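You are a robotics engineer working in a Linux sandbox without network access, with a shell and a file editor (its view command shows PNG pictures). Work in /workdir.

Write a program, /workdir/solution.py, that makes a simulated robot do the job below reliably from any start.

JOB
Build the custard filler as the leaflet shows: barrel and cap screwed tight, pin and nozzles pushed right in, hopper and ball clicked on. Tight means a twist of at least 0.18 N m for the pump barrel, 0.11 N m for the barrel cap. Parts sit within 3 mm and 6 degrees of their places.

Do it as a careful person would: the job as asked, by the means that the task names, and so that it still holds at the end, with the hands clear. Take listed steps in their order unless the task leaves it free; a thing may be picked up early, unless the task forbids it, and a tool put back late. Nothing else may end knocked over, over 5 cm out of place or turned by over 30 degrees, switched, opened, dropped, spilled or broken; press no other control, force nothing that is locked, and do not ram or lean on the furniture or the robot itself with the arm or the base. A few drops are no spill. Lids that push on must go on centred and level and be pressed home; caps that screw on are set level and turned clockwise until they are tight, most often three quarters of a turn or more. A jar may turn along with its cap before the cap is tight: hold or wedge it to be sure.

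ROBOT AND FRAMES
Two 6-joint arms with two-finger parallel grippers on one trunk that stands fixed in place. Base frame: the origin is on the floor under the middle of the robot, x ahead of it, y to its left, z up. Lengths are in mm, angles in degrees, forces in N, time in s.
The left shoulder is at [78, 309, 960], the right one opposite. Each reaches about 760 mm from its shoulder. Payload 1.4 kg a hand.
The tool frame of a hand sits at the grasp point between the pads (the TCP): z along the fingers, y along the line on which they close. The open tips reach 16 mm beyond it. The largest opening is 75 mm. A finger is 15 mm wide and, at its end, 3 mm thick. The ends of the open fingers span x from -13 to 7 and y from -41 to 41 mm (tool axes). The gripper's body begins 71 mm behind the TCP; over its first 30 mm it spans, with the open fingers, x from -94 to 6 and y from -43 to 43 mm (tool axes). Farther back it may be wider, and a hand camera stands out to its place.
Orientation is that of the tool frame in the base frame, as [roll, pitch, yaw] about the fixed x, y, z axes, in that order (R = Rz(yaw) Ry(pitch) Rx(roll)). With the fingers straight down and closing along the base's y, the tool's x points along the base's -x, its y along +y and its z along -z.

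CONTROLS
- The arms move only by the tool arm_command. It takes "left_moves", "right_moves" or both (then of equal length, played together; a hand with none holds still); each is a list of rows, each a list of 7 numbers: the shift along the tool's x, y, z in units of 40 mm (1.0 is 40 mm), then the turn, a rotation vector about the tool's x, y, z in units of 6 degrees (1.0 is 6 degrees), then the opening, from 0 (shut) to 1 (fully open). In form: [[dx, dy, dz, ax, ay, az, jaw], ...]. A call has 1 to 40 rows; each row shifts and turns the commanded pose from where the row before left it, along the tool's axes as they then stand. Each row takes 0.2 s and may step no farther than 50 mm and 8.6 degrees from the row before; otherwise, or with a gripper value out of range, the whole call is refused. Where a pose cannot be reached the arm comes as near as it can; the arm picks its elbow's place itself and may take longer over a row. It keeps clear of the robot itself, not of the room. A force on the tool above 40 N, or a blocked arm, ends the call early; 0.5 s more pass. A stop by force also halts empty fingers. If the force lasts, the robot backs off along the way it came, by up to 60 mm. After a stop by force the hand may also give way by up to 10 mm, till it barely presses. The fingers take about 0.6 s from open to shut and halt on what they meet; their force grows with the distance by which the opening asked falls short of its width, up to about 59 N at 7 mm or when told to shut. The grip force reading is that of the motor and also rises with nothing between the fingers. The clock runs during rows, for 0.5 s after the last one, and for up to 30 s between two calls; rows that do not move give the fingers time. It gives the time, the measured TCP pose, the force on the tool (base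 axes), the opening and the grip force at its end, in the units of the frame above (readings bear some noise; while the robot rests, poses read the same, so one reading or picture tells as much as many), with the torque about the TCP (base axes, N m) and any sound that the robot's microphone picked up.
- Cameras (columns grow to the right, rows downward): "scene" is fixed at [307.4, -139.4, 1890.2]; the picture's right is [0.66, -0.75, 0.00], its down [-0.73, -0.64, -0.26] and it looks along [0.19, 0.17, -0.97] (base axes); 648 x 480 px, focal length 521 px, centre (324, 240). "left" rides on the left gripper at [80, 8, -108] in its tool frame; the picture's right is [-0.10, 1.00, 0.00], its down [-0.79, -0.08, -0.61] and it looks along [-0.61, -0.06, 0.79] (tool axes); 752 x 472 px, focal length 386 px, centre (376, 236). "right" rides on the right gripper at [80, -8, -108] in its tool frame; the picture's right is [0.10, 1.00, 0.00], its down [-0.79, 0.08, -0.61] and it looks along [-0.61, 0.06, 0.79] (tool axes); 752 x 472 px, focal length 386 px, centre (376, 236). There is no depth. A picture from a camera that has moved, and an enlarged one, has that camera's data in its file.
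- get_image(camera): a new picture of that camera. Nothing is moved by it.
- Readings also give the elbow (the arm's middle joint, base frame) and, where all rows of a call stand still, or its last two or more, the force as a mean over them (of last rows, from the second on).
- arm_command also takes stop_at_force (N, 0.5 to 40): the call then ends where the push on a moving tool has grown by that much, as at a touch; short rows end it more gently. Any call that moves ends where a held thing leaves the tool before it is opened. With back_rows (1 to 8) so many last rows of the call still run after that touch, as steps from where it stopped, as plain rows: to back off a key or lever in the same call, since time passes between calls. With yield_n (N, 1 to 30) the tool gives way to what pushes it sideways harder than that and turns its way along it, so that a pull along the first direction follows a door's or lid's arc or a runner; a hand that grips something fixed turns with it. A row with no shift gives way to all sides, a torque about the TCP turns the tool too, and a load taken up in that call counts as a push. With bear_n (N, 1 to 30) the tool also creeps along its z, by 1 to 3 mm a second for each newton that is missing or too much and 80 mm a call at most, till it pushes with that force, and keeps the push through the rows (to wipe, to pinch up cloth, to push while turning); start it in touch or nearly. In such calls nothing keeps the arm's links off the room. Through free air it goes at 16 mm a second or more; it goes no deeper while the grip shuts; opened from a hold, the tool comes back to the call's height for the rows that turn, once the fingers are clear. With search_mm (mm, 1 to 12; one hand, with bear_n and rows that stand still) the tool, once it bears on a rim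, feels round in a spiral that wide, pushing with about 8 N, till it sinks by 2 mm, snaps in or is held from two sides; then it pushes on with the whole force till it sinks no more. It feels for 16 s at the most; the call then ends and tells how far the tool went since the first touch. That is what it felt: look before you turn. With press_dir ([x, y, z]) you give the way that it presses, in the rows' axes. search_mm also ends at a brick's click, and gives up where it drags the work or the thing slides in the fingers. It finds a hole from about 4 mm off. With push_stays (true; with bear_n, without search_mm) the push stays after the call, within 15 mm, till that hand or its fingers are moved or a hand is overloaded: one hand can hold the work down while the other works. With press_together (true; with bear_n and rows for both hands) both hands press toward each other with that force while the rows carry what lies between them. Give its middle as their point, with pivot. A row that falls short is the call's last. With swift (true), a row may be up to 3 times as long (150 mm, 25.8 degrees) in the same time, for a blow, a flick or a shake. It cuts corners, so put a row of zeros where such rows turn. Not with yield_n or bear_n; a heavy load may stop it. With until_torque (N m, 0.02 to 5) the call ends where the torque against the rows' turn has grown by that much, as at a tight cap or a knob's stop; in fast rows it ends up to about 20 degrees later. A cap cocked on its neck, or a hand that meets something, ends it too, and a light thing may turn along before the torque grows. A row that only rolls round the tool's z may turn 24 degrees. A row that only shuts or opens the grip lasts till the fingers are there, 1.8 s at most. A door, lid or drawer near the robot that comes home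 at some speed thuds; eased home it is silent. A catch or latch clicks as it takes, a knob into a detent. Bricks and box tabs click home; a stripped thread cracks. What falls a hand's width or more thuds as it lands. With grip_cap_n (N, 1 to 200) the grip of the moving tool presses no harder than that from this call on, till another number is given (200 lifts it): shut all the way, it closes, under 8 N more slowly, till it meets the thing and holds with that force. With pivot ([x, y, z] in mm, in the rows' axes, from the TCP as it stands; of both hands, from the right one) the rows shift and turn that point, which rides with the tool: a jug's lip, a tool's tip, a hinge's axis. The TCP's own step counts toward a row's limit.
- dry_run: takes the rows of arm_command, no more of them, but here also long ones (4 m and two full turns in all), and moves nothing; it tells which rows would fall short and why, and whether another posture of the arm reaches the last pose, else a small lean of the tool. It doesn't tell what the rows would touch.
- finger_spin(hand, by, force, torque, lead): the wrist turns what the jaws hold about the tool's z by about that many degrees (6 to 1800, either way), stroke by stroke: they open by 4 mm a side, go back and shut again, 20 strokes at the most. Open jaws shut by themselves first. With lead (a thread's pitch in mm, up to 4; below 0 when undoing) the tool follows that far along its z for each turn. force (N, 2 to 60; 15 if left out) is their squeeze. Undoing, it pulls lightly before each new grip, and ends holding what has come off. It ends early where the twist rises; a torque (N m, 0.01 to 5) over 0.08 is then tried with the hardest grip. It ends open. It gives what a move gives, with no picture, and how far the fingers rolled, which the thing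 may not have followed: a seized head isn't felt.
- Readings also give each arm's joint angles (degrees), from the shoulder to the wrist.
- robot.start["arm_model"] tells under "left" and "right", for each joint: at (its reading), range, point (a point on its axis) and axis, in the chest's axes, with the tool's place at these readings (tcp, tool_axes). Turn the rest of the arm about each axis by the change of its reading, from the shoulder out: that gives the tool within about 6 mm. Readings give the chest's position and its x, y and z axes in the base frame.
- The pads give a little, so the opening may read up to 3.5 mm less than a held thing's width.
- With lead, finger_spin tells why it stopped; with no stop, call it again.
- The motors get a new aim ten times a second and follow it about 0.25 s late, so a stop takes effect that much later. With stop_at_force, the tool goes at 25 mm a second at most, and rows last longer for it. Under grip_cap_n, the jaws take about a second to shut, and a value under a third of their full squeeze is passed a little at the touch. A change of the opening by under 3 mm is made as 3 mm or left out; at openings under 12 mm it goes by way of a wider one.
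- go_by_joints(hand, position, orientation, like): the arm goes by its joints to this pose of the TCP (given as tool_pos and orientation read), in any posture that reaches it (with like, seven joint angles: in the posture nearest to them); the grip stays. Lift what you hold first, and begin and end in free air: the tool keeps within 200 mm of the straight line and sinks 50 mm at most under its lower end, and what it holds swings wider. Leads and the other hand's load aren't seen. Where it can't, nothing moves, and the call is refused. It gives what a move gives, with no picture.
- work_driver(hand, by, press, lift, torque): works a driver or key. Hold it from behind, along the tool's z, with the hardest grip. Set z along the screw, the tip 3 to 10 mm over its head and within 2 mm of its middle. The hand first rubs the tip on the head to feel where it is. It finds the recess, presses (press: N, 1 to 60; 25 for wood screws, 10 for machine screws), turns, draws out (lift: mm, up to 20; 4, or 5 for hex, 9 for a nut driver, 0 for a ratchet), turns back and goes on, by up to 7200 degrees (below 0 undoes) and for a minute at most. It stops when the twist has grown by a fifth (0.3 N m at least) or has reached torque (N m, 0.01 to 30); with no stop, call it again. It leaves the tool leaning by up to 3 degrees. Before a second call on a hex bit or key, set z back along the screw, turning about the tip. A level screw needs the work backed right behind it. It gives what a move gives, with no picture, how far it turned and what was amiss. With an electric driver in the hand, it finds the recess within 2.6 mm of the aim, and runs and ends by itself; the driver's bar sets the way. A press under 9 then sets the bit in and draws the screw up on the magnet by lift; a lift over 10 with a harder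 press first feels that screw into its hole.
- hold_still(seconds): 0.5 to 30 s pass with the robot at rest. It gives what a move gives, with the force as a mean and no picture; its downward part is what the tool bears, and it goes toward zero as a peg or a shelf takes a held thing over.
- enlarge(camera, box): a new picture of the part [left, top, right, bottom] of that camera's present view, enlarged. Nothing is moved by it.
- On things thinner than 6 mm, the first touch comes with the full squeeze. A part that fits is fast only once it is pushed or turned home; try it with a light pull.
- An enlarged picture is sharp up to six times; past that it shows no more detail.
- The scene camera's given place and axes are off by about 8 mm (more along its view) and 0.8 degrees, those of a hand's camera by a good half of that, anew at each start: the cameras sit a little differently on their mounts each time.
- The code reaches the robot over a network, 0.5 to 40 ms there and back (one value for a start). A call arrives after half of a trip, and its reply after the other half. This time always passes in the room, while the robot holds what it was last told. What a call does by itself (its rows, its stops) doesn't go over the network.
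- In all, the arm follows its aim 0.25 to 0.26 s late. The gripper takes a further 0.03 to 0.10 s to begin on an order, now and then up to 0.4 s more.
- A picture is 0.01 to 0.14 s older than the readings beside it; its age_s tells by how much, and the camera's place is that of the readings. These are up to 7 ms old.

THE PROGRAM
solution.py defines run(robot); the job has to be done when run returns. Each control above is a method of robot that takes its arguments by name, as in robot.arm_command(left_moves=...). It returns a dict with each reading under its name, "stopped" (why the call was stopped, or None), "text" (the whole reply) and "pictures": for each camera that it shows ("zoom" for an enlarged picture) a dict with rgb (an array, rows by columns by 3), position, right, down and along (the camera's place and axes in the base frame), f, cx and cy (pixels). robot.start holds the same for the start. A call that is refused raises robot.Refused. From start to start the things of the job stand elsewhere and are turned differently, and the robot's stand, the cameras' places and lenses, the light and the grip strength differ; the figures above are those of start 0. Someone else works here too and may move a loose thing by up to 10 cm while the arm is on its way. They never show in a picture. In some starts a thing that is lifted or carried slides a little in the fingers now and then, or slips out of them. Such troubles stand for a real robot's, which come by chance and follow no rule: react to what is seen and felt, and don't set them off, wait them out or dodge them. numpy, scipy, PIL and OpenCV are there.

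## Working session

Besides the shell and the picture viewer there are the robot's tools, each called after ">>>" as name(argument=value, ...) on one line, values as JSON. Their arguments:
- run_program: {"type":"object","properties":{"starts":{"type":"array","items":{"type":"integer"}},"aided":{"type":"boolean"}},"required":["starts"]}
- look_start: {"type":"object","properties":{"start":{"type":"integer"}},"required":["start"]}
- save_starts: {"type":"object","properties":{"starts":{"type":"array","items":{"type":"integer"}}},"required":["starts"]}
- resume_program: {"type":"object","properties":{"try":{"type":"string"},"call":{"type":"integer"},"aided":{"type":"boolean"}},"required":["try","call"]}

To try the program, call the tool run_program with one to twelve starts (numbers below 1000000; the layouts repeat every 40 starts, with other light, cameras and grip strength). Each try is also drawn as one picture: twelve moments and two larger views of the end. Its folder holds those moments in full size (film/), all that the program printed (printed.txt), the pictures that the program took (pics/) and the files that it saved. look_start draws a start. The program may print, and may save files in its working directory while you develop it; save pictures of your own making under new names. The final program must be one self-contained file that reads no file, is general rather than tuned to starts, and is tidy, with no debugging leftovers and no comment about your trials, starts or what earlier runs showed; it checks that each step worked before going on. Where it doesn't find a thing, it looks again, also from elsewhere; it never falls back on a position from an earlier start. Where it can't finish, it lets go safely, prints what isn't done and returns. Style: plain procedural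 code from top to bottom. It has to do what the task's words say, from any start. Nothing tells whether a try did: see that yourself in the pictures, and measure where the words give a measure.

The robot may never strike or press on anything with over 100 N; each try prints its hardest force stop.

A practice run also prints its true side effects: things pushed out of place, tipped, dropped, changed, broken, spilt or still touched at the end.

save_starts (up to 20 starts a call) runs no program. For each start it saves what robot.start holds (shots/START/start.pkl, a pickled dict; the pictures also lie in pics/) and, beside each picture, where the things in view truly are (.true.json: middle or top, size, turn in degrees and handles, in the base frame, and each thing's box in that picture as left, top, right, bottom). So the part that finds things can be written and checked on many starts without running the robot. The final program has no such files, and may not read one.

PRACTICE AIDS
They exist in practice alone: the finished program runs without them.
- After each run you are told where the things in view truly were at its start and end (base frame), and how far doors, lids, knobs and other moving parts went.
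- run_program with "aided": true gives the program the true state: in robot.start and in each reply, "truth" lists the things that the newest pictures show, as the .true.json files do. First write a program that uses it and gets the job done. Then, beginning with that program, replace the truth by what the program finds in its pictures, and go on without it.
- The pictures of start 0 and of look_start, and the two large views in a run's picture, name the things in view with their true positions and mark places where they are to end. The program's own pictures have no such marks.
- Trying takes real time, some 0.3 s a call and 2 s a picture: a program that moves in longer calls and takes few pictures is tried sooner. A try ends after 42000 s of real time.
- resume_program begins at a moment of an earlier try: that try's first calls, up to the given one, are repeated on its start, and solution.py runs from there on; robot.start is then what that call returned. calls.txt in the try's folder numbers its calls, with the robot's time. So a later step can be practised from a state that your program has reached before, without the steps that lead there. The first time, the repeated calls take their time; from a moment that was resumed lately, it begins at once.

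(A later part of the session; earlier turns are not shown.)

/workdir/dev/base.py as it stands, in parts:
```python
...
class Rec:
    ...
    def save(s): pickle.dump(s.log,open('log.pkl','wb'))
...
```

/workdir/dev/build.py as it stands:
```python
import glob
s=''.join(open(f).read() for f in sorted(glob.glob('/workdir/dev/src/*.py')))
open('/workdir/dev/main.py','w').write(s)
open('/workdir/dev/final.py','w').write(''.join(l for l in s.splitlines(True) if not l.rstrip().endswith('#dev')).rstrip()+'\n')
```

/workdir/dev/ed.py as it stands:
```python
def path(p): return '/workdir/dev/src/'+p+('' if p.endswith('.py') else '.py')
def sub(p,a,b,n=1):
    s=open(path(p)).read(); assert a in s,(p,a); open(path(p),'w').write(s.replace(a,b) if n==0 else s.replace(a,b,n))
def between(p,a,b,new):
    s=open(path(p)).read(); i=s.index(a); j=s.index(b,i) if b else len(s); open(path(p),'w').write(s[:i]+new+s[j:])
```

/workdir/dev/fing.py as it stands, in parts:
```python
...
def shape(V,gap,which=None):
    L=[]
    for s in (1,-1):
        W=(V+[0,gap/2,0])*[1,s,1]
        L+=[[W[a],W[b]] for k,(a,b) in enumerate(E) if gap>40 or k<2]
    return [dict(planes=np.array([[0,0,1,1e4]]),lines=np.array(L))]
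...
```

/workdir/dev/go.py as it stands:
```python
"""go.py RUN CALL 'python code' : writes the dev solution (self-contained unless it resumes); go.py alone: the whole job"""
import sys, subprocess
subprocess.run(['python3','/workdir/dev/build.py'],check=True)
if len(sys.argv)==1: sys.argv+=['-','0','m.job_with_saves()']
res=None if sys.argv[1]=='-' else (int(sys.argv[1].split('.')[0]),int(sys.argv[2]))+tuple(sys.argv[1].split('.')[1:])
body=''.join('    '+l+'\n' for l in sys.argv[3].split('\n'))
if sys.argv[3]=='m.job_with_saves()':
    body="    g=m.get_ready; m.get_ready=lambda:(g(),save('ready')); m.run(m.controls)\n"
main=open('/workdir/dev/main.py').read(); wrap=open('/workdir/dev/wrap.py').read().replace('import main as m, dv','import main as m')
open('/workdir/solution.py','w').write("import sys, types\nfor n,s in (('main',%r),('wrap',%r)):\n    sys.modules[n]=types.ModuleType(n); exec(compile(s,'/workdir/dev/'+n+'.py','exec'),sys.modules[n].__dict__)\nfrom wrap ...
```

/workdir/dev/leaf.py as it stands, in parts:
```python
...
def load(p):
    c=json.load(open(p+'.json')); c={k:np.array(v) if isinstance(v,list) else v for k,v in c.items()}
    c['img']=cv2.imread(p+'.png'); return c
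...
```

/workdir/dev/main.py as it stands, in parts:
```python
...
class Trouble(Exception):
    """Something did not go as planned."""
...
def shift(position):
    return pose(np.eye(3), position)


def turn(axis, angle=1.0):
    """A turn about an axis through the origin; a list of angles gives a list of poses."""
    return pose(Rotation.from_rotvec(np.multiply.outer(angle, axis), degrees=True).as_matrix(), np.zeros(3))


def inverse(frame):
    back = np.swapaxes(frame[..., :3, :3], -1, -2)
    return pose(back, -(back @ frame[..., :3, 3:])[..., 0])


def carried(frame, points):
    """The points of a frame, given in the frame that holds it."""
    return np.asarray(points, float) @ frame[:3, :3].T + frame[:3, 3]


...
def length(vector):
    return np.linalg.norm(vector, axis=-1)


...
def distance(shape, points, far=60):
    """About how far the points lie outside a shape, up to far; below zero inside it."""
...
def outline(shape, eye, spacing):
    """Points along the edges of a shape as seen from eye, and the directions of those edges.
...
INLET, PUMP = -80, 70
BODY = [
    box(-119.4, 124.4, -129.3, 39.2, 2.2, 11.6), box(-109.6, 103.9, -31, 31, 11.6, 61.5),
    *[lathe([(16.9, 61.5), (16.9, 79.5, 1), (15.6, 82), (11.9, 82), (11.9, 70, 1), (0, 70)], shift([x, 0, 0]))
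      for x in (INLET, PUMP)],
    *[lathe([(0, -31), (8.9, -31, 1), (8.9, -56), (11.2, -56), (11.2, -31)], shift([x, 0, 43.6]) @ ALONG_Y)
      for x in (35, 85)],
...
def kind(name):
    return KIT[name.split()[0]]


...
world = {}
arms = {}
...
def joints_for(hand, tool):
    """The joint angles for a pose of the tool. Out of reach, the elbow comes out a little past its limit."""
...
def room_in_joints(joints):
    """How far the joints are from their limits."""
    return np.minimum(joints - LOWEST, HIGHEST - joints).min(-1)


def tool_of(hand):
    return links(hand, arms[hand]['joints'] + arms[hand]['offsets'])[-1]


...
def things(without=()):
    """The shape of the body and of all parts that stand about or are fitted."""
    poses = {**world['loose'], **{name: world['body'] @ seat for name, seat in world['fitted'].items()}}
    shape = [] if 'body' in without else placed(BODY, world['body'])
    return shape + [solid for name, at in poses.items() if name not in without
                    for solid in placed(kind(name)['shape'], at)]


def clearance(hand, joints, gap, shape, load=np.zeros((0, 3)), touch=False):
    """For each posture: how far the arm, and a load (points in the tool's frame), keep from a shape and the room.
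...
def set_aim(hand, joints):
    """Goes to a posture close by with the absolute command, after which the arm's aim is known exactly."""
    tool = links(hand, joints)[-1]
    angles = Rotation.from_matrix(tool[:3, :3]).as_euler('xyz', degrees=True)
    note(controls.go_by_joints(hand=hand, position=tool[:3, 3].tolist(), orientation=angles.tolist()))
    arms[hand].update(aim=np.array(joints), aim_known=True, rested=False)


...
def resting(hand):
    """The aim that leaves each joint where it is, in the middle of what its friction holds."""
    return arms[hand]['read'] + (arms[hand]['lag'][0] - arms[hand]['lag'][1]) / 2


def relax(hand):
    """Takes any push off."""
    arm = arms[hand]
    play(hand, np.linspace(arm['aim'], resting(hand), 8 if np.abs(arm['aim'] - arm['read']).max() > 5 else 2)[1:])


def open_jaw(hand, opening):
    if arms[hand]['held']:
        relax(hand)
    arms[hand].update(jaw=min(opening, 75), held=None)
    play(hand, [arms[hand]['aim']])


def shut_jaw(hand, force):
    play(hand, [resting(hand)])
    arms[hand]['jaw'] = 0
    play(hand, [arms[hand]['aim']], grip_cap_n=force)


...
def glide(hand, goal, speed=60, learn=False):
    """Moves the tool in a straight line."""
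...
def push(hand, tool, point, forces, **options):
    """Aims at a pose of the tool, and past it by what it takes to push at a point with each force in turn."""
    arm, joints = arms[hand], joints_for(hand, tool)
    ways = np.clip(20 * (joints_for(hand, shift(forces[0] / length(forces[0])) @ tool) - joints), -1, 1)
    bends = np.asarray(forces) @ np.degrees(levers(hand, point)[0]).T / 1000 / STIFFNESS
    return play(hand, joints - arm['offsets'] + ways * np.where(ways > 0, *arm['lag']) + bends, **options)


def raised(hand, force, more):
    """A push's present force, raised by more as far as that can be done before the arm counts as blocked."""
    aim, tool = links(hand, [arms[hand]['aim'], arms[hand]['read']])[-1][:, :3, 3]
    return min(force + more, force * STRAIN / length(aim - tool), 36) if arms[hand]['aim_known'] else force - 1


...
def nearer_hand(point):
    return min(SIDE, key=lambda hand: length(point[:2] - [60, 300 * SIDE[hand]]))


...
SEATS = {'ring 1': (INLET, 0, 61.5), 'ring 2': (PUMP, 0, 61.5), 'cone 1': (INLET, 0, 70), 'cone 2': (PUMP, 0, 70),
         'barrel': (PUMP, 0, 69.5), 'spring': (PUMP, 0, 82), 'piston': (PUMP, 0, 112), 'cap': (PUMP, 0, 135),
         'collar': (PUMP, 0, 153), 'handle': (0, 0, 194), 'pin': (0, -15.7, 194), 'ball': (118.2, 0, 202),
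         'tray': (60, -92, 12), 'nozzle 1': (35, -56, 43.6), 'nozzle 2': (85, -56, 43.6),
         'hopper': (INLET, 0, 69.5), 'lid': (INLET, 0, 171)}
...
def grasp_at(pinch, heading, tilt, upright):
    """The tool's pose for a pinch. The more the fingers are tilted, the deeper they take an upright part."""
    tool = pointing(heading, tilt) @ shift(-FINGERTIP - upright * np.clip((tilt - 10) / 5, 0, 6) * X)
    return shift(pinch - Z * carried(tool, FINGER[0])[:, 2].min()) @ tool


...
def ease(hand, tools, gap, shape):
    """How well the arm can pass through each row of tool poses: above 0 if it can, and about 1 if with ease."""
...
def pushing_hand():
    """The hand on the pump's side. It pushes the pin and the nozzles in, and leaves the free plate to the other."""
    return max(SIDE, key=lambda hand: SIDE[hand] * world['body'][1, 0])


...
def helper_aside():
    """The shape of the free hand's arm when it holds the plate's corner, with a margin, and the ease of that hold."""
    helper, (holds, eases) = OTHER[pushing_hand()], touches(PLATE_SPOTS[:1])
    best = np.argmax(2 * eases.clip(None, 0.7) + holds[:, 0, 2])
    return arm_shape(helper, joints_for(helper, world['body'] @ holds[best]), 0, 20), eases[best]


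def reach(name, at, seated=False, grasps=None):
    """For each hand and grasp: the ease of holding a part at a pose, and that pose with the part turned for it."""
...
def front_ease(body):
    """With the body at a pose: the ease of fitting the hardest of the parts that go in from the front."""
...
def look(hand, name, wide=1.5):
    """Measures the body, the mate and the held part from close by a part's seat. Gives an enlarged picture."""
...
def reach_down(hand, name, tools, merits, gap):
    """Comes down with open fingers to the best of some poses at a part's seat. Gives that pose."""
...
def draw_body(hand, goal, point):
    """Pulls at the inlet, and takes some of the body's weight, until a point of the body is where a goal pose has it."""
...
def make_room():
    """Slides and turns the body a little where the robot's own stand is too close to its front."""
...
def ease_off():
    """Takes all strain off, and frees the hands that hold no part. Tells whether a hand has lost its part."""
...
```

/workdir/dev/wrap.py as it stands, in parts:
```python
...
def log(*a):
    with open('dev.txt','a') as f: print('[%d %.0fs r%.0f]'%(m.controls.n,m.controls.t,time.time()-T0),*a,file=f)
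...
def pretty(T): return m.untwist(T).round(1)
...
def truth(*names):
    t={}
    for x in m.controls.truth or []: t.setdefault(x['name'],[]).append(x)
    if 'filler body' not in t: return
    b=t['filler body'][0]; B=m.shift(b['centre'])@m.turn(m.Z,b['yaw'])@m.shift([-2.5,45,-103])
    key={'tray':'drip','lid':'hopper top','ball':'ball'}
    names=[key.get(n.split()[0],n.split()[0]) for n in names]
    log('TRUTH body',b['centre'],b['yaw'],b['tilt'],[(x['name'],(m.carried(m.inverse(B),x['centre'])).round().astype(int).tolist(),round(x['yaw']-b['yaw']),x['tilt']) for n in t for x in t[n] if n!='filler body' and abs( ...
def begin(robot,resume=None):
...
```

```bash
cd /workdir; cat > dev/t45.py <<'E'
import pickle,sys,glob,numpy as np
L=pickle.load(open(glob.glob('/workdir/runs/%s_*/log.pkl'%sys.argv[1])[0],'rb'))
for n,name,k,r in L:
    if name in('arm_command','go_by_joints') and n>=int(sys.argv[2]):
        print(n,name[:3],r['right_tool_pos'],r['right_orientation'],r['right_finger_gap'],r['right_grasp_force'],r['right_force'],r['right_ft_torque'],(r['stopped'] or '')[:60])
E
python3 dev/t45.py 074 88; echo; python3 dev/t45.py 075 95; sed -n 1,30p dev/src/b_kit.py
```

```text
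89 arm [462.1, -304.4, 836.5] [-179.9, 6.0, -87.0] 51.9 0.1 [0.3, 0.4, 1.5] [-0.02, 0.01, -0.04] 
90 arm [460.4, -304.1, 830.3] [179.3, 6.0, -87.1] 51.9 0.1 [-2.3, 0.6, 2.7] [0.04, -0.15, 0.01] 
91 arm [460.4, -304.5, 830.9] [179.3, 5.9, -87.0] 51.9 0.1 [0.8, 0.8, 1.6] [0.01, -0.05, 0.03] 
92 arm [463.3, -304.1, 830.7] [-180.0, 5.9, -86.8] 33.6 60.3 [-1.0, -0.1, 0.1] [0.2, -1.02, 0.13] 
93 arm [466.0, -298.4, 832.9] [-179.5, 6.6, -93.0] 33.6 59.8 [-12.1, -5.4, -12.2] [0.01, -0.12, 0.84] 
97 arm [466.2, -295.9, 833.1] [-179.4, 6.9, -100.5] 33.6 59.5 [-11.6, -4.9, -10.7] [0.07, -0.39, 0.72] 
101 arm [468.0, -293.1, 833.5] [-179.5, 7.3, -109.0] 33.9 60.5 [-10.5, -5.4, -12.2] [0.1, 0.16, 0.49] 
105 arm [470.4, -290.4, 833.9] [-179.4, 7.9, -118.3] 33.0 60.2 [-11.6, -7.0, -14.5] [0.13, 0.33, 0.33] 
109 arm [473.0, -288.6, 834.4] [-179.5, 8.2, -123.4] 33.0 60.3 [-9.1, -9.0, -15.0] [-0.17, 1.54, 1.06] 
113 arm [475.8, -286.7, 834.9] [-179.9, 8.5, -124.6] 32.7 60.1 [-11.9, -11.3, -14.0] [0.28, 1.54, 1.61] 
117 arm [478.8, -285.0, 835.9] [-179.9, 8.8, -125.3] 32.7 59.8 [-13.1, -10.3, -12.8] [0.26, 1.55, 1.67] 
121 arm [477.5, -287.0, 833.7] [179.4, 7.9, -125.6] 32.7 59.6 [0.4, 0.1, 1.0] [0.06, 0.25, -0.03] stopped in row 5 (right hand): the arm was blocked; the comm
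125 go_ [477.5, -287.4, 833.3] [179.4, 7.9, -125.7] 32.7 60.5 [1.1, -1.2, 0.7] [0.05, 0.09, -0.01] 
126 arm [483.5, -281.6, 837.2] [179.5, 9.2, -126.7] 32.7 60.1 [-12.3, -12.1, -12.9] [0.22, 1.8, 1.57] 
130 arm [603.7, -228.2, 924.6] [-162.0, 35.3, -123.3] 0.0 37.5 [0.5, -0.6, 0.1] [-0.07, 0.04, -0.06] stopped in row 4 (right hand): the held thing left the tool;
134 arm [602.5, -226.5, 923.8] [-162.1, 35.1, -123.3] 0.0 37.5 [2.2, 0.4, 0.6] [0.0, -0.01, 0.01] 
135 arm [602.7, -227.6, 923.8] [-162.1, 35.1, -123.4] 51.6 0.1 [0.2, 0.1, 0.3] [-0.01, 0.0, -0.04] 

96 arm [483.3, -304.6, 838.6] [-177.0, 8.6, -86.9] 51.9 0.1 [0.9, -0.3, 0.5] [-0.02, -0.02, 0.0] 
97 arm [483.5, -305.1, 834.5] [-177.0, 8.6, -86.9] 51.9 0.1 [0.7, 0.0, 0.7] [0.01, 0.05, 0.0] 
98 arm [483.1, -305.6, 835.1] [-177.0, 8.5, -87.0] 51.9 0.1 [1.2, -0.6, 0.2] [0.0, 0.02, -0.01] 
99 arm [483.4, -305.1, 834.9] [-177.0, 8.5, -86.9] 33.5 58.4 [-0.6, -0.1, 0.0] [0.0, -0.09, 0.05] 
100 arm [486.0, -299.4, 837.0] [-176.7, 9.6, -94.4] 33.5 57.8 [-8.7, -8.4, -10.7] [-0.04, -0.04, 0.74] 
104 arm [486.9, -298.3, 837.2] [-177.3, 9.8, -102.2] 33.7 57.9 [-7.8, -8.4, -11.3] [0.1, 0.19, 0.65] 
108 arm [488.0, -297.6, 837.5] [-177.6, 10.1, -109.4] 33.7 58.2 [-8.3, -9.4, -11.4] [-0.03, 0.15, 0.79] 
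112 arm [489.1, -296.3, 838.1] [-177.9, 10.3, -115.3] 33.5 57.8 [-12.7, -10.9, -14.6] [-0.04, -0.16, 0.88] 
116 arm [491.0, -289.4, 838.5] [-178.8, 11.3, -121.6] 33.2 56.5 [-15.6, -7.3, -8.3] [-0.34, 0.14, 0.75] 
120 arm [491.6, -286.2, 839.7] [-179.2, 11.4, -122.7] 33.2 56.8 [-8.6, -11.8, -9.5] [0.17, 1.28, 1.84] 
124 arm [492.8, -279.7, 841.3] [-179.7, 11.7, -123.1] 33.3 57.4 [-7.8, -13.5, -13.1] [0.03, 1.41, 1.95] 
128 arm [493.0, -276.6, 842.1] [179.9, 11.9, -123.4] 33.5 57.8 [-6.6, -12.3, -13.1] [-0.02, 1.63, 2.08] 
132 arm [489.3, -268.8, 839.4] [179.0, 11.0, -121.0] 33.5 57.5 [-0.5, -0.9, -2.6] [0.0, -0.01, 0.29] stopped in row 5 (right hand): the arm was blocked; the comm
136 go_ [489.2, -269.6, 838.9] [178.9, 10.9, -121.0] 33.3 57.5 [-1.8, 0.2, -1.8] [-0.07, -0.12, -0.12] 
137 arm [492.6, -263.7, 842.3] [179.2, 12.1, -121.4] 33.3 56.7 [-7.3, -13.7, -11.9] [0.31, 1.36, 1.97] 
141 arm [569.5, -194.8, 902.7] [-172.0, 33.8, -121.5] 0.0 44.8 [0.3, 0.2, -0.7] [-0.08, 0.01, 0.0] stopped in row 4 (right hand): the held thing left the tool;
145 arm [568.5, -194.8, 901.5] [-172.2, 33.5, -121.7] 0.0 44.3 [2.2, -1.5, 0.2] [-0.03, 0.01, 0.0] 
146 arm [568.5, -194.9, 901.3] [-172.3, 33.5, -121.7] 52.1 0.0 [-0.9, 0.3, 0.5] [-0.03, 0.01, 0.02] 
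# ---------------------------------------------------------------- the kit

ALONG_Y = turn(X, -90)
INLET, PUMP = -80, 70
BODY = [
    box(-119.4, 124.4, -129.3, 39.2, 2.2, 11.6), box(-109.6, 103.9, -31, 31, 11.6, 61.5),
    *[lathe([(16.9, 61.5), (16.9, 79.5, 1), (15.6, 82), (11.9, 82), (11.9, 70, 1), (0, 70)], shift([x, 0, 0]))
      for x in (INLET, PUMP)],
    *[lathe([(0, -31), (8.9, -31, 1), (8.9, -56), (11.2, -56), (11.2, -31)], shift([x, 0, 43.6]) @ ALONG_Y)
      for x in (35, 85)],
    box(-11.8, 11.8, -15.7, 15.7, 61.5, 185.6), box(-15, -11.8, -15.7, 15.7, 170.6, 206),
    box(-11.8, 11.8, -15.7, -8.7, 185.6, 206), box(-11.8, 11.8, 8.7, 15.7, 185.6, 206),
    lathe([(5, -15.7)], shift([0, 0, 194]) @ ALONG_Y),
    *[box(20, 100, y - 1.4, y + 1.4, 11.6, 16.6) for y in (-123.7, -60.5)],
    *[box(x - 1.5, x + 1.5, -121.2, -63, 11.6, 16.6) for x in (6.5, 113.5)]]

# Upright parts have their origin in the middle of their foot, the handle in its hole, and the pin and the nozzles
# in the shoulder that seats, with y along the way in. rest: the origin's height over the board. axis: what the part
# is round about. colour: the logarithms of red / green, blue / green and brightness, each against the board's wood.
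KIT = {
    'hopper': dict(rest=0, axis=Z, colour=(-0.08, 0.08, 0.0), shape=[
        lathe([(0, 0), (21.9, 0), (21.9, 32, 1)]),
        lathe([(0, 32), (21.9, 32, 1), (52.4, 82.7, 1), (52.4, 108.8), (49, 108.8), (49, 83, 1), (0, 83)])]),
    'lid': dict(rest=0, axis=Z, colour=(-0.75, 0.25, 0.0), shape=[
        lathe([(0, 7), (54, 7), (54, 10.4), (0, 10.4)]), lathe([(0, 10.4), (50, 10.4, 1), (0, 12)]),
        lathe([(0, 11.6), (9.9, 11.6), (12, 27.9), (10.3, 30), (0, 30)])]),
    'tray': dict(rest=0, axis=None, colour=(-0.12, 0.22, -1.1), shape=[
        dict(hull(np.vstack([rounded(50 - k, 28.1 - k, z, 5.7 - k) for k, z in ((2.3, 0), (0, 2.3), (0, 15.8), (2.2, 18))]), False),
             lines=np.roll(rounded(47.6, 26.3, 18, 3), 1, 0).reshape(4, 4, 3)[:, :2])]),
    'handle': dict(rest=16, axis=None, colour=(-0.11, 0.18, -0.2), shape=[
```

```bash
cd /workdir/dev; cat st.py; cat > t46.py <<'E'
import st, sys, time, numpy as np, main as m
from main import *
import wrap
np.set_printoptions(suppress=True,linewidth=200,precision=1)
st.load(sys.argv[1],int(sys.argv[2])); m.log=lambda *a:None; m.pretty=wrap.pretty
print(wrap.pretty(world['body']),wrap.pretty(world['board']))
names=list(SEATS)
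for name in ('pin','nozzle 1','nozzle 2'):
    world.update(loose={}, fitted={before: shift(SEATS[before]) for before in names[:names.index(name)]})
    at=world['body']@shift(SEATS[name]); part=kind(name); hand=pushing_hand()
    helper,room=helper_aside()
    print(name,'helper room',room,'best',reach(name,at,True)[0].max())
    if name!='nozzle 2': continue
    steps = np.outer([part['drop'], part['entry'] + 10], -at[:3, :3] @ part['way'])
    poses=at@part['turns']; tools = shift(steps) @ (poses @ part['grasps'][:, None])[:, :, None]
    J=joints_for(hand,tools)
    rj=room_in_joints(J).min(-1); el=J[...,2].min(-1)
    S=m.STAND
    def cl(shape): return clearance(hand,J.reshape(-1,6),28,shape,touch=True).reshape(J.shape[:-1]).min(-1)
    c_all=cl(things([name])+helper); c_stand=cl([])
    m.STAND=[]; c_nostand=cl(things([name])+helper); c_th=cl(things([name])); m.STAND=S
    for g in range(len(part['grasps'])):
        k=np.argmax(np.minimum((rj[g]-2)/18,(c_all[g]-2)/12))
        print('tilt',-22+4*g,'roll',-60+5*k,'joints room %.0f'%rj[g,k],'all %.0f stand %.0f things %.0f +helper %.0f'%(c_all[g,k],c_stand[g,k],c_th[g,k],c_nostand[g,k]),J[g,k,1])
E
python3 t46.py 73.57 161; python3 t46.py 69.57 76 | tail -22
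```

```text
"""load(run,call): put a saved state into main for offline tests"""
import pickle,numpy as np, main as m, dv
def load(run,call):
    w,a=pickle.load(open(dv.rundir(run)+'/state_%d.pkl'%call,'rb')); m.world.update(at_work=True); m.world.update(w); m.arms.update(a); m.log=print
[ 430.  -351.5  749.1   -0.6   -0.1 -143.7] [ 403.5 -366.2  744.6   -0.    -0.  -135.6]
pin helper room 0.8112724528199353 best 0.944828561642019
nozzle 1 helper room 0.8112724528199353 best 0.9920702995676395
nozzle 2 helper room 0.8112724528199353 best 0.22772676213629267
tilt -22 roll 40 joints room 45 all -8 stand -6 things -8 +helper -8 [-35.5  31.4 127.3  35.   47.3   4.9]
tilt -18 roll 35 joints room 44 all -9 stand -3 things -9 +helper -9 [-33.6  26.3 131.   30.5  52.2  11.9]
tilt -14 roll 35 joints room 40 all -8 stand -7 things -8 +helper -8 [-33.4  22.4 135.4  24.9  53.1  15. ]
tilt -10 roll 35 joints room 35 all -11 stand -11 things -9 +helper -9 [-33.2  18.7 139.8  19.3  54.2  18.2]
tilt -6 roll 35 joints room 31 all -15 stand -15 things -7 +helper -7 [-32.7  15.  144.1  13.7  55.6  21.4]
tilt -2 roll 35 joints room 27 all -18 stand -18 things -8 +helper -8 [-32.1  11.5 148.4   8.1  57.3  24.6]
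tilt 2 roll 35 joints room 22 all -20 stand -20 things -9 +helper -9 [-31.2   8.1 152.5   2.6  59.3  27.7]
tilt 6 roll 30 joints room 21 all -21 stand -16 things -21 +helper -21 [-26.9   3.7 154.3   2.1  67.   32.6]
tilt 10 roll 10 joints room 30 all -18 stand 10 things -18 +helper -18 [-12.4   3.8 145.4  17.1  89.5  42.2]
tilt 14 roll 0 joints room 34 all -14 stand 21 things -14 +helper -14 [ -4.8   6.7 140.6  23.8 100.7  48. ]
tilt 18 roll 5 joints room 28 all -9 stand 10 things -9 +helper -9 [ -5.    1.3 147.3  16.1 100.4  48. ]
tilt 22 roll 0 joints room 29 all -6 stand 13 things -6 +helper -6 [  0.1   2.7 145.7  18.6 107.8  51.6]
tilt 26 roll -10 joints room 36 all -7 stand 20 things -7 +helper -7 [  6.7   9.2 139.2  26.8 117.4  56.8]
tilt 30 roll 10 joints room 16 all -6 stand -3 things -6 +helper -6 [  0.8  -6.7 158.7   2.6 108.8  52.8]
tilt 34 roll -10 joints room 32 all -4 stand 11 things -4 +helper -4 [ 11.9   7.7 143.2  22.5 124.8  60.3]
tilt 38 roll -10 joints room 30 all 2 stand 8 things 2 +helper 2 [ 14.5   7.5 145.   20.5 128.6  62.2]
tilt 42 roll -10 joints room 28 all 4 stand 4 things 9 +helper 9 [ 17.2   7.7 146.6  18.6 132.5  64.2]
tilt 46 roll -10 joints room 27 all 1 stand 1 things 16 +helper 9 [ 19.9   8.4 148.   16.8 136.4  66.2]
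tilt 50 roll -15 joints room 29 all 0 stand 0 things 16 +helper 0 [ 23.3  13.5 144.8  21.3 141.6  69.6]
tilt 54 roll -15 joints room 28 all -1 stand -1 things 14 +helper 6 [ 25.7  14.8 145.8  20.  145.4  71.9]
nozzle 1 helper room 0.7161554318046773 best 0.20800343669501006
nozzle 2 helper room 0.7161554318046773 best -1.0
tilt -22 roll 35 joints room 36 all -12 stand -12 things -10 +helper -10 [-40.   35.2 120.3  47.3  55.5  -8.6]
tilt -18 roll 30 joints room 41 all -14 stand -7 things -14 +helper -14 [-38.3  29.9 124.8  42.   59.3  -2.2]
tilt -14 roll 30 joints room 46 all -12 stand -10 things -12 +helper -12 [-38.6  26.1 129.1  37.   59.3  -0.2]
tilt -10 roll 30 joints room 42 all -14 stand -14 things -11 +helper -11 [-38.9  22.4 133.4  32.   59.4   1.8]
tilt -6 roll 30 joints room 37 all -18 stand -18 things -11 +helper -11 [-39.1  18.6 137.7  26.9  59.6   4. ]
tilt -2 roll 25 joints room 34 all -21 stand -18 things -21 +helper -21 [-36.   13.6 141.4  22.8  65.    9.6]
tilt 2 roll 25 joints room 29 all -25 stand -24 things -25 +helper -25 [-35.8   9.9 145.6  17.9  65.8  11.6]
tilt 6 roll -5 joints room 37 all -23 stand -4 things -23 +helper -23 [-14.4  10.7 138.2  28.5  97.4  30.7]
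tilt 10 roll -40 joints room 33 all -19 stand 33 things -19 +helper -19 [  3.3  33.9 117.3  54.5 123.2  53. ]
tilt 14 roll -5 joints room 30 all -16 stand -16 things -16 +helper -16 [-11.    4.6 144.9  21.6 101.9  33. ]
tilt 18 roll -30 joints room 44 all -12 stand 6 things -12 +helper -12 [  3.9  21.2 130.8  39.1 123.   47.9]
tilt 22 roll -25 joints room 38 all -8 stand -6 things -8 +helper -8 [  4.   14.9 137.4  31.4 122.6  45.7]
tilt 26 roll -30 joints room 39 all -8 stand -8 things -8 +helper -8 [  8.2  18.  136.3  33.2 128.3  49.2]
tilt 30 roll -30 joints room 36 all -15 stand -15 things -7 +helper -10 [ 10.4  16.7 139.   30.3 131.1  49.9]
tilt 34 roll -30 joints room 33 all -22 stand -22 things 0 +helper -16 [ 12.6  15.7 141.6  27.2 133.9  50.6]
tilt 38 roll -30 joints room 31 all -28 stand -28 things 8 +helper -18 [ 14.9  15.  144.2  24.1 136.9  51.3]
tilt 42 roll -30 joints room 28 all -21 stand -21 things 12 +helper -18 [ 17.2  14.6 146.6  20.9 139.9  52. ]
tilt 46 roll -25 joints room 22 all -14 stand -14 things 13 +helper -4 [ 18.1   9.8 153.2  11.9 140.8  50.4]
tilt 50 roll -30 joints room 24 all -16 stand -16 things 9 +helper -11 [ 21.9  14.9 151.4  14.  146.2  53.3]
tilt 54 roll -30 joints room 20 all -13 stand -13 things 8 +helper -8 [ 24.2  15.7 153.6  10.2 149.4  53.9]
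```

```bash
cd /workdir/dev; cat > t47.py <<'E'
import st, sys, time, numpy as np, main as m
from main import *
import wrap
np.set_printoptions(suppress=True,linewidth=200,precision=1)
st.load(sys.argv[1],int(sys.argv[2])); m.log=lambda *a:None; m.pretty=wrap.pretty
middle, edges = -45 * Y, outline(BODY[:2], 500 * Z, 10)[0]
names=list(SEATS)
def parts(body):
    kept, eases = dict(world), []
    for name in ('pin','nozzle 2'):
        world.update(body=body, loose={}, fitted={before: shift(SEATS[before]) for before in names[:names.index(name)]})
        eases.append(reach(name, body @ shift(SEATS[name]), True)[0].max())
    eases.append(helper_aside()[1])
    world.update(kept); return eases
for d,heading in ((36,0),(36,15),(36,30),(45,0),(45,15),(45,30)):
    row=[]
    for yaw in (-12,-8,-4,0,4):
        at=shift(d*turn(Z,heading)[:3,0])@world['board']@shift(middle)@turn(Z,yaw)@shift(-middle)
        row.append('%5.2f %5.2f h%5.2f c%3.0f'%(*parts(at),distance(things(['body']),carried(at,edges)).min()))
    print('%2d %3d'%(d,heading),' | '.join(row),flush=True)
E
(python3 t47.py 69.57 76 > /tmp/a.txt &  python3 t47.py 69.44 82 > /tmp/b.txt; wait); cat /tmp/a.txt; echo; cat /tmp/b.txt
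```

```text
36   0  0.87  0.84 h 0.58 c 50 |  0.95  0.53 h 0.67 c 46 |  0.95  0.25 h 0.74 c 43 |  0.95  0.24 h 0.77 c 42 |  0.95  0.25 h 0.77 c 39
36  15  0.95  0.76 h 0.71 c 42 |  0.95  0.43 h 0.69 c 37 |  0.95  0.25 h 0.71 c 34 |  0.95  0.25 h 0.70 c 34 |  0.95  0.18 h 0.66 c 35
36  30  0.95  0.53 h 0.78 c 33 |  0.95  0.26 h 0.83 c 28 |  0.95  0.25 h 0.84 c 26 |  0.95  0.22 h 0.83 c 27 |  0.95 -1.00 h 0.80 c 32
45   0  0.41  0.41 h 0.27 c 42 |  0.86  0.83 h 0.57 c 46 |  0.95  0.57 h 0.73 c 42 |  0.95  0.26 h 0.67 c 36 |  0.95  0.26 h 0.68 c 32
45  15  0.95  0.98 h 0.65 c 38 |  0.95  0.77 h 0.74 c 36 |  0.95  0.51 h 0.80 c 31 |  0.95  0.25 h 0.83 c 29 |  0.95  0.26 h 0.83 c 26
45  30  0.95  1.04 h 0.75 c 31 |  0.95  0.57 h 0.79 c 25 |  0.95  0.25 h 0.81 c 20 |  0.95  0.26 h 0.80 c 20 |  0.95  0.26 h 0.76 c 23

36   0 -1.00 -1.00 h-9.00 c 45 |  0.38  0.38 h 0.25 c 42 |  0.48  0.48 h 0.32 c 38 |  0.92  0.57 h 0.62 c 37 |  0.95  0.42 h 0.69 c 32
36  15  0.35  0.35 h 0.23 c 39 |  0.45  0.45 h 0.30 c 33 |  0.90  0.87 h 0.60 c 29 |  0.95  0.57 h 0.67 c 29 |  0.95  0.33 h 0.70 c 29
36  30  0.75  0.77 h 0.51 c 30 |  0.95  0.99 h 0.66 c 24 |  0.95  0.77 h 0.75 c 21 |  0.95  0.40 h 0.65 c 22 |  0.95  0.05 h 0.84 c 27
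45   0 -1.00 -1.00 h-9.00 c 38 |  0.08  0.08 h 0.05 c 39 |  0.37  0.37 h 0.25 c 35 |  0.74  0.74 h 0.49 c 30 |  0.90  0.80 h 0.60 c 25
45  15  0.26  0.26 h 0.17 c 33 |  0.46  0.46 h 0.31 c 33 |  0.87  0.87 h 0.58 c 27 |  0.95  1.00 h 0.69 c 24 |  0.95  0.71 h 0.76 c 20
45  30  0.72  0.72 h 0.48 c 29 |  0.94  0.95 h 0.63 c 21 |  0.95  1.06 h 0.72 c 16 |  0.95  0.79 h 0.78 c 15 |  0.95  0.50 h 0.81 c 18
```

```bash
cd /workdir/dev; python3 - <<'E'
from ed import *
between('h_job','def draw_body(','def ease_off():','''def make_room():
    """Draws the body a little way off by its inlet, where the robot's own stand is too close to its front.

    The hand takes some of its weight off the board. The body follows like a trailer.
    """
    if front_ease(world['body']) > 0.3:
        return
    inlet, edges, force = (INLET, 0, 66), outline(BODY[:2], 500 * Z, 10)[0], 10
    start, drawbar = carried(world['board'], inlet), world['board'][:3, :3] @ [-0.87, 0.49, 0]
    goals = [shift(start + 40 * way) @ turn(Z, 11 * np.cross(drawbar, way)[2]) @ shift(-start) @ world['board']
             for way in turn(Z, np.arange(-45, 46, 15))[:, :3, 0]]
    goal = max(goals, key=lambda at: min(front_ease(at), distance(things(['body']), carried(at, edges)).min() / 25))
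    hand, way = nearer_hand(start), (carried(goal, inlet) - start) / 40
    tools = np.array([grasp_at(inlet, heading, tilt, True) for heading in range(0, 360, 10) for tilt in (6, 18, 30)])
    square = np.abs((goal @ tools)[:, :3, 1] @ way)  # a pull square to the pads does not slip
    reach_down(hand, 'ring 1', tools, 3 * ease(hand, goal @ tools[:, None], 52, things(['body'])) + 3 * square - tools[:, 2, 2], 52)
    shut_jaw(hand, 60)
    try:
        for _ in range(24):
            before, here = tool_of(hand), carried(world['body'], inlet)
            log('room', force, way.round(2), (carried(goal, inlet) - here).round(1), arms[hand]['force']); truth('none')  #dev
            push(hand, before, here, np.outer(force - np.array([2, 1, 0, 0, 0]), way) + min(force + 1, 14) * Z)
            world['body'] = shift((tool_of(hand) - before)[:3, 3] * [1, 1, 0]) @ world['body']
            look(hand, 'ring 1', 4)
            if (carried(world['body'], inlet) - start) @ way > 39 + 0.35 * force:  # the arm flexes by that much
                break
            force = raised(hand, force, 1.5 * (length(carried(world['body'], inlet) - here) < 3))
            if not arms[hand]['aim_known']:
                set_aim(hand, resting(hand))
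    finally:
        relax(hand)
        open_jaw(hand, 52)
    glide(hand, shift(40 * Z) @ tool_of(hand))
    look(hand, 'ring 1', 4)
    log('room', pretty(inverse(goal) @ world['body']), front_ease(world['body'])); truth('none'); save('room')  #dev
    if front_ease(world['body']) < 0.15:
        raise Trouble('the body still stands too close')


''')
E
python3 go.py 69.57 76 "make_room(); stand_back()"
```

```text
(no output)
```

>>> resume_program(try="069_start57", call=76, aided=true)

```text
start 57: the program ran to its end; ended at 226 s after 118 calls; force stops 0; side effects: none; picture: runs/076_start57/film.png
truly, at the start (base frame, mm): filler body middle [376.0, -328.0, 855.0], turned -135.0 degrees; valve cone middle [490.0, -92.0, 764.0], turned -135.0 degrees; seal ring middle [603.0, 21.0, 763.0], turned -135.0 degrees; valve cone middle [448.0, -135.0, 764.0], turned -135.0 degrees; seal ring middle [543.0, -39.0, 763.0], turned -135.0 degrees; return spring middle [275.0, -499.0, 767.0], turned -135.0 degrees; piston middle [532.0, -177.0, 788.0], turned -135.0 degrees; dose collar middle [226.0, -549.0, 759.0], turned -135.0 degrees; pump handle middle [208.0, -687.0, 776.0], turned -135.0 degrees; pivot pin middle [97.0, -541.0, 772.0], turned -135.0 degrees; drip catcher middle [315.0, -581.0, 761.0], turned -135.0 degrees; filling nozzle middle [197.0, -436.0, 772.0], turned -135.0 degrees; filling nozzle middle [148.0, -486.0, 772.0], turned -135.0 degrees; hopper top middle [625.0, -240.0, 767.0], turned -135.0 degrees; pump barrel middle [659.0, -49.0, 789.0], turned -135.0 degrees; barrel cap middle [596.0, -113.0, 761.0], turned -135.0 degrees
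truly, at the end (base frame, mm): filler body middle [386.0, -325.0, 855.0], turned -137.0 degrees; valve cone middle [491.0, -92.0, 764.0], turned -135.0 degrees; seal ring middle [604.0, 22.0, 763.0], turned -135.0 degrees; valve cone middle [449.0, -134.0, 764.0], turned -135.0 degrees; seal ring middle [544.0, -39.0, 763.0], turned -135.0 degrees; piston middle [534.0, -176.0, 788.0], turned -135.0 degrees; pump handle middle [210.0, -687.0, 776.0], turned -135.0 degrees; pivot pin middle [99.0, -540.0, 772.0], turned -135.0 degrees; filling nozzle middle [199.0, -436.0, 772.0], turned -135.0 degrees; hopper top middle [626.0, -240.0, 767.0], turned -135.0 degrees; pump barrel middle [661.0, -49.0, 789.0], turned -135.0 degrees; barrel cap middle [597.0, -113.0, 761.0], turned -135.0 degrees; ball grip middle [174.0, -602.0, 767.0], turned -135.0 degrees; custard hopper middle [732.0, -133.0, 806.0], turned -135.0 degrees; filler board middle [393.0, -347.0, 756.0], turned -135.0 degrees; red tea towel middle [908.0, -318.0, 765.0], its own corners [[925.0, -273.0, 741.0], [1039.0, -326.0, 745.0], [956.0, -377.0, 760.0], [767.0, -382.0, 743.0]], 20% lying open
    make_room(); stand_back()
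    ~~~~~~~~~^^
  File "/workdir/dev/main.py", line 2047, in make_room
    raise Trouble('the body still stands too close')
main.Trouble: the body still stands too close
```

```bash
cd /workdir; grep -E "room|TRUTH|STOPPED" runs/076_start57/dev.txt | cut -c1-160 | sed 's/TRUTH body/T/' | tail -40; python3 dev/t45.py 076 92 | cut -c1-90; cd dev; python3 go.py 69.44 82 "make_room(); stand_back()"
```

```text
[116 165s r87] T [381.0, -326.0, 855.0] -136.0 0 []
[120 168s r95] room 14.96093630008806 [0.97 0.26 0.  ] [27.1  9.5 -6.4] [-15.42  -3.97 -14.13]
[120 168s r95] T [383.0, -326.0, 855.0] -136.0 0 []
[124 171s r102] room 14.83332277535514 [0.97 0.26 0.  ] [26.7  9.4 -6.6] [-12.26  -3.89 -13.04]
[124 171s r102] T [383.0, -326.0, 855.0] -136.0 0 []
[128 174s r110] room 14.771905322319478 [0.97 0.26 0.  ] [26.1  9.4 -6.4] [-15.08  -4.1  -15.73]
[128 174s r110] T [383.0, -326.0, 855.0] -136.0 0 []
[132 178s r118] room 14.744479721113462 [0.97 0.26 0.  ] [25.7  9.4 -6.4] [-16.02  -3.66 -14.94]
[132 178s r118] T [384.0, -325.0, 855.0] -136.0 0 []
[136 181s r125] room 14.715942356285419 [0.97 0.26 0.  ] [25.3  9.4 -6.5] [-14.38  -3.79 -14.51]
[136 181s r125] T [384.0, -325.0, 855.0] -136.0 0 []
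[140 184s r133] room 14.686456741516283 [0.97 0.26 0.  ] [25.1  9.4 -6.5] [-15.99  -3.76 -15.13]
[140 184s r133] T [384.0, -325.0, 855.0] -136.0 0 []
[144 187s r140] room 14.674843157501966 [0.97 0.26 0.  ] [24.8  9.4 -6.5] [-14.46  -3.52 -14.65]
[144 187s r140] T [384.0, -325.0, 855.0] -137.0 0 []
[148 190s r148] room 14.65957106232906 [0.97 0.26 0.  ] [24.6  9.4 -6.5] [-13.9   -3.8  -13.88]
[148 190s r148] T [385.0, -325.0, 855.0] -137.0 0 []
[152 193s r156] room 14.654330795682789 [0.97 0.26 0.  ] [24.4  9.4 -6.5] [-13.58  -3.65 -14.03]
[152 193s r156] T [385.0, -325.0, 855.0] -137.0 0 []
[156 196s r163] room 14.649414462122115 [0.97 0.26 0.  ] [24.2  9.4 -6.6] [-14.77  -3.99 -14.38]
[156 196s r163] T [385.0, -325.0, 855.0] -137.0 0 []
[160 199s r172] room 14.62407244148182 [0.97 0.26 0.  ] [24.1  9.4 -6.6] [-14.85  -4.04 -14.56]
[160 199s r172] T [385.0, -325.0, 855.0] -137.0 0 []
[164 202s r181] room 14.610052783367138 [0.97 0.26 0.  ] [23.9  9.4 -6.4] [-14.41  -3.79 -14.13]
[164 202s r181] T [385.0, -325.0, 855.0] -137.0 0 []
[168 205s r190] room 14.623461005977676 [0.97 0.26 0.  ] [23.7  9.4 -6.5] [-12.86  -3.7  -13.79]
[168 205s r190] T [386.0, -325.0, 855.0] -137.0 0 []
[172 208s r198] room 14.606471400396275 [0.97 0.26 0.  ] [23.5  9.4 -6.4] [-14.47  -3.61 -14.11]
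[172 208s r198] T [386.0, -325.0, 855.0] -137.0 0 []
[176 211s r207] room 14.5994659208389 [0.97 0.26 0.  ] [23.4  9.4 -6.4] [-14.51  -3.74 -13.7 ]
[176 211s r207] T [386.0, -325.0, 855.0] -137.0 0 []
[180 214s r215] room 14.60147739863405 [0.97 0.26 0.  ] [23.1  9.4 -6.5] [-14.8   -3.79 -13.77]
[180 214s r215] T [386.0, -325.0, 855.0] -137.0 0 []
[184 217s r224] room 14.59676576113408 [0.97 0.26 0.  ] [23.   9.4 -6.6] [-13.75  -3.94 -13.96]
[184 217s r224] T [386.0, -325.0, 855.0] -137.0 0 []
[194 226s r245] room [ 28.4 -13.1   4.3   0.8  -0.8  -1.7] -1.0
[194 226s r245] T [386.0, -325.0, 855.0] -137.0 0 []
[194 226s r245] STATE room
    make_room(); stand_back()
  File "/workdir/dev/main.py", line 2047, in make_room
92 arm [463.2, -302.4, 831.6] [180.0, 5.7, -86.9] 33.6 60.2 [-0.2, -0.3, -0.5] [0.02, -0.1
93 arm [467.0, -300.1, 834.2] [-179.2, 5.9, -86.5] 33.6 60.0 [-12.7, -2.1, -11.4] [0.0, -0
97 arm [467.3, -299.9, 834.3] [-179.1, 5.9, -86.5] 33.6 59.9 [-13.5, -3.3, -12.9] [0.0, -0
101 arm [467.9, -299.4, 834.4] [-179.0, 5.9, -86.5] 33.6 60.1 [-13.3, -2.8, -11.8] [0.02, 
105 arm [471.8, -299.5, 835.1] [-178.0, 5.8, -86.7] 33.6 60.0 [-14.4, -2.9, -14.0] [-0.03,
109 arm [472.9, -299.4, 835.4] [-177.8, 5.9, -86.8] 33.6 59.5 [-15.1, -3.3, -15.9] [-0.06,
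113 arm [474.5, -299.0, 835.8] [-177.5, 5.9, -86.8] 33.6 60.1 [-15.7, -3.1, -14.6] [-0.14,
117 arm [475.7, -298.9, 836.0] [-177.2, 6.0, -86.9] 33.6 60.0 [-15.2, -4.2, -14.1] [-0.15,
121 arm [476.1, -298.9, 836.2] [-177.1, 6.0, -86.9] 33.6 60.2 [-12.6, -3.7, -13.3] [-0.16,
125 arm [476.6, -298.9, 835.9] [-177.1, 6.0, -87.0] 33.6 59.7 [-15.4, -5.6, -16.3] [-0.12,
129 arm [477.1, -298.9, 835.9] [-177.0, 6.0, -87.0] 33.6 60.0 [-15.3, -3.5, -15.8] [-0.17,
133 arm [477.4, -299.0, 836.1] [-176.9, 6.0, -87.0] 33.6 60.6 [-14.6, -3.9, -14.7] [-0.12,
137 arm [477.6, -299.0, 836.1] [-176.9, 6.0, -87.1] 33.6 59.9 [-15.1, -4.1, -15.0] [-0.09,
141 arm [477.9, -299.1, 836.2] [-176.9, 6.0, -87.1] 33.6 60.1 [-14.2, -4.2, -15.0] [-0.11,
145 arm [478.0, -299.1, 836.2] [-176.9, 6.0, -87.1] 33.6 60.1 [-14.3, -3.8, -13.8] [-0.12,
149 arm [478.2, -299.0, 836.2] [-176.8, 6.0, -87.1] 33.6 60.2 [-12.7, -4.2, -12.9] [-0.12,
153 arm [478.4, -299.0, 836.3] [-176.8, 6.0, -87.1] 33.6 60.3 [-14.4, -3.8, -14.3] [-0.12,
157 arm [478.6, -299.0, 836.3] [-176.8, 6.0, -87.1] 33.6 60.0 [-14.6, -3.5, -14.0] [-0.12,
161 arm [478.8, -298.9, 836.1] [-176.8, 6.0, -87.2] 33.6 60.2 [-14.6, -3.2, -14.2] [-0.14,
165 arm [478.9, -298.9, 836.2] [-176.7, 6.0, -87.2] 33.6 59.9 [-12.7, -4.2, -13.0] [-0.14,
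169 arm [479.0, -298.8, 836.1] [-176.7, 6.0, -87.2] 33.6 60.0 [-14.1, -3.1, -13.9] [-0.11,
173 arm [479.2, -298.9, 836.1] [-176.7, 6.0, -87.2] 33.6 59.8 [-14.7, -3.4, -13.7] [-0.12,
177 arm [479.5, -298.9, 836.2] [-176.7, 6.0, -87.2] 33.6 59.7 [-14.6, -4.0, -14.8] [-0.11,
181 arm [479.7, -298.8, 836.3] [-176.7, 6.0, -87.2] 33.6 59.7 [-13.5, -4.8, -13.9] [-0.08,
185 arm [479.8, -298.8, 836.3] [-176.7, 6.0, -87.2] 33.6 59.6 [-12.7, -3.5, -13.9] [-0.1, 
189 arm [475.0, -301.2, 833.3] [-177.9, 5.7, -87.6] 33.6 60.5 [3.0, -0.3, -0.1] [0.09, 0.2
190 arm [476.2, -301.3, 833.3] [-177.6, 5.7, -87.6] 51.6 0.0 [0.7, -0.1, -0.1] [0.01, 0.07
191 arm [475.2, -301.8, 871.5] [-177.7, 5.6, -87.7] 51.6 0.0 [0.4, 0.3, -1.0] [0.02, -0.01
```

>>> resume_program(try="069_start44", call=82, aided=true)

```text
start 44: the program ran to its end; ended at 236 s after 119 calls; force stops 0; side effects: none; picture: runs/077_start44/film.png
truly, at the start (base frame, mm): filler body middle [392.0, -331.0, 855.0], turned -137.0 degrees; valve cone middle [513.0, -99.0, 764.0], turned -137.0 degrees; seal ring middle [629.0, 11.0, 763.0], turned -137.0 degrees; valve cone middle [470.0, -141.0, 764.0], turned -137.0 degrees; seal ring middle [568.0, -48.0, 763.0], turned -137.0 degrees; return spring middle [287.0, -500.0, 767.0], turned -137.0 degrees; piston middle [553.0, -185.0, 788.0], turned -137.0 degrees; dose collar middle [236.0, -548.0, 759.0], turned -137.0 degrees; pump handle middle [214.0, -686.0, 776.0], turned -137.0 degrees; pivot pin middle [108.0, -536.0, 772.0], turned -137.0 degrees; drip catcher middle [324.0, -582.0, 761.0], turned -137.0 degrees; filling nozzle middle [211.0, -434.0, 772.0], turned -137.0 degrees; filling nozzle middle [160.0, -483.0, 772.0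], turned -137.0 degrees; hopper top middle [644.0, -251.0, 767.0], turned -137.0 degrees; pump barrel middle [684.0, -61.0, 789.0], turned -137.0 degrees; barrel cap middle [619.0, -123.0, 761.0], turned -137.0 degrees
truly, at the end (base frame, mm): filler body middle [408.0, -333.0, 855.0], turned -142.0 degrees; valve cone middle [514.0, -99.0, 764.0], turned -137.0 degrees; seal ring middle [630.0, 11.0, 763.0], turned -137.0 degrees; valve cone middle [471.0, -140.0, 764.0], turned -137.0 degrees; seal ring middle [569.0, -48.0, 763.0], turned -137.0 degrees; return spring middle [288.0, -500.0, 767.0], turned -137.0 degrees; piston middle [554.0, -185.0, 788.0], turned -137.0 degrees; dose collar middle [237.0, -548.0, 759.0], turned -137.0 degrees; pump handle middle [216.0, -686.0, 776.0], turned -137.0 degrees; pivot pin middle [109.0, -536.0, 772.0], turned -137.0 degrees; drip catcher middle [325.0, -582.0, 761.0], turned -137.0 degrees; filling nozzle middle [212.0, -434.0, 772.0], turned -137.0 degrees; filling nozzle middle [161.0, -482.0, 772.0], turned -137.0 degrees; hopper top middle [645.0, -251.0, 767.0], turned -137.0 degrees; pump barrel middle [685.0, -61.0, 789.0], turned -137.0 degrees; barrel cap middle [620.0, -123.0, 761.0], turned -137.0 degrees
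    make_room(); stand_back()
    ~~~~~~~~~^^
  File "/workdir/dev/main.py", line 2047, in make_room
    raise Trouble('the body still stands too close')
main.Trouble: the body still stands too close
```

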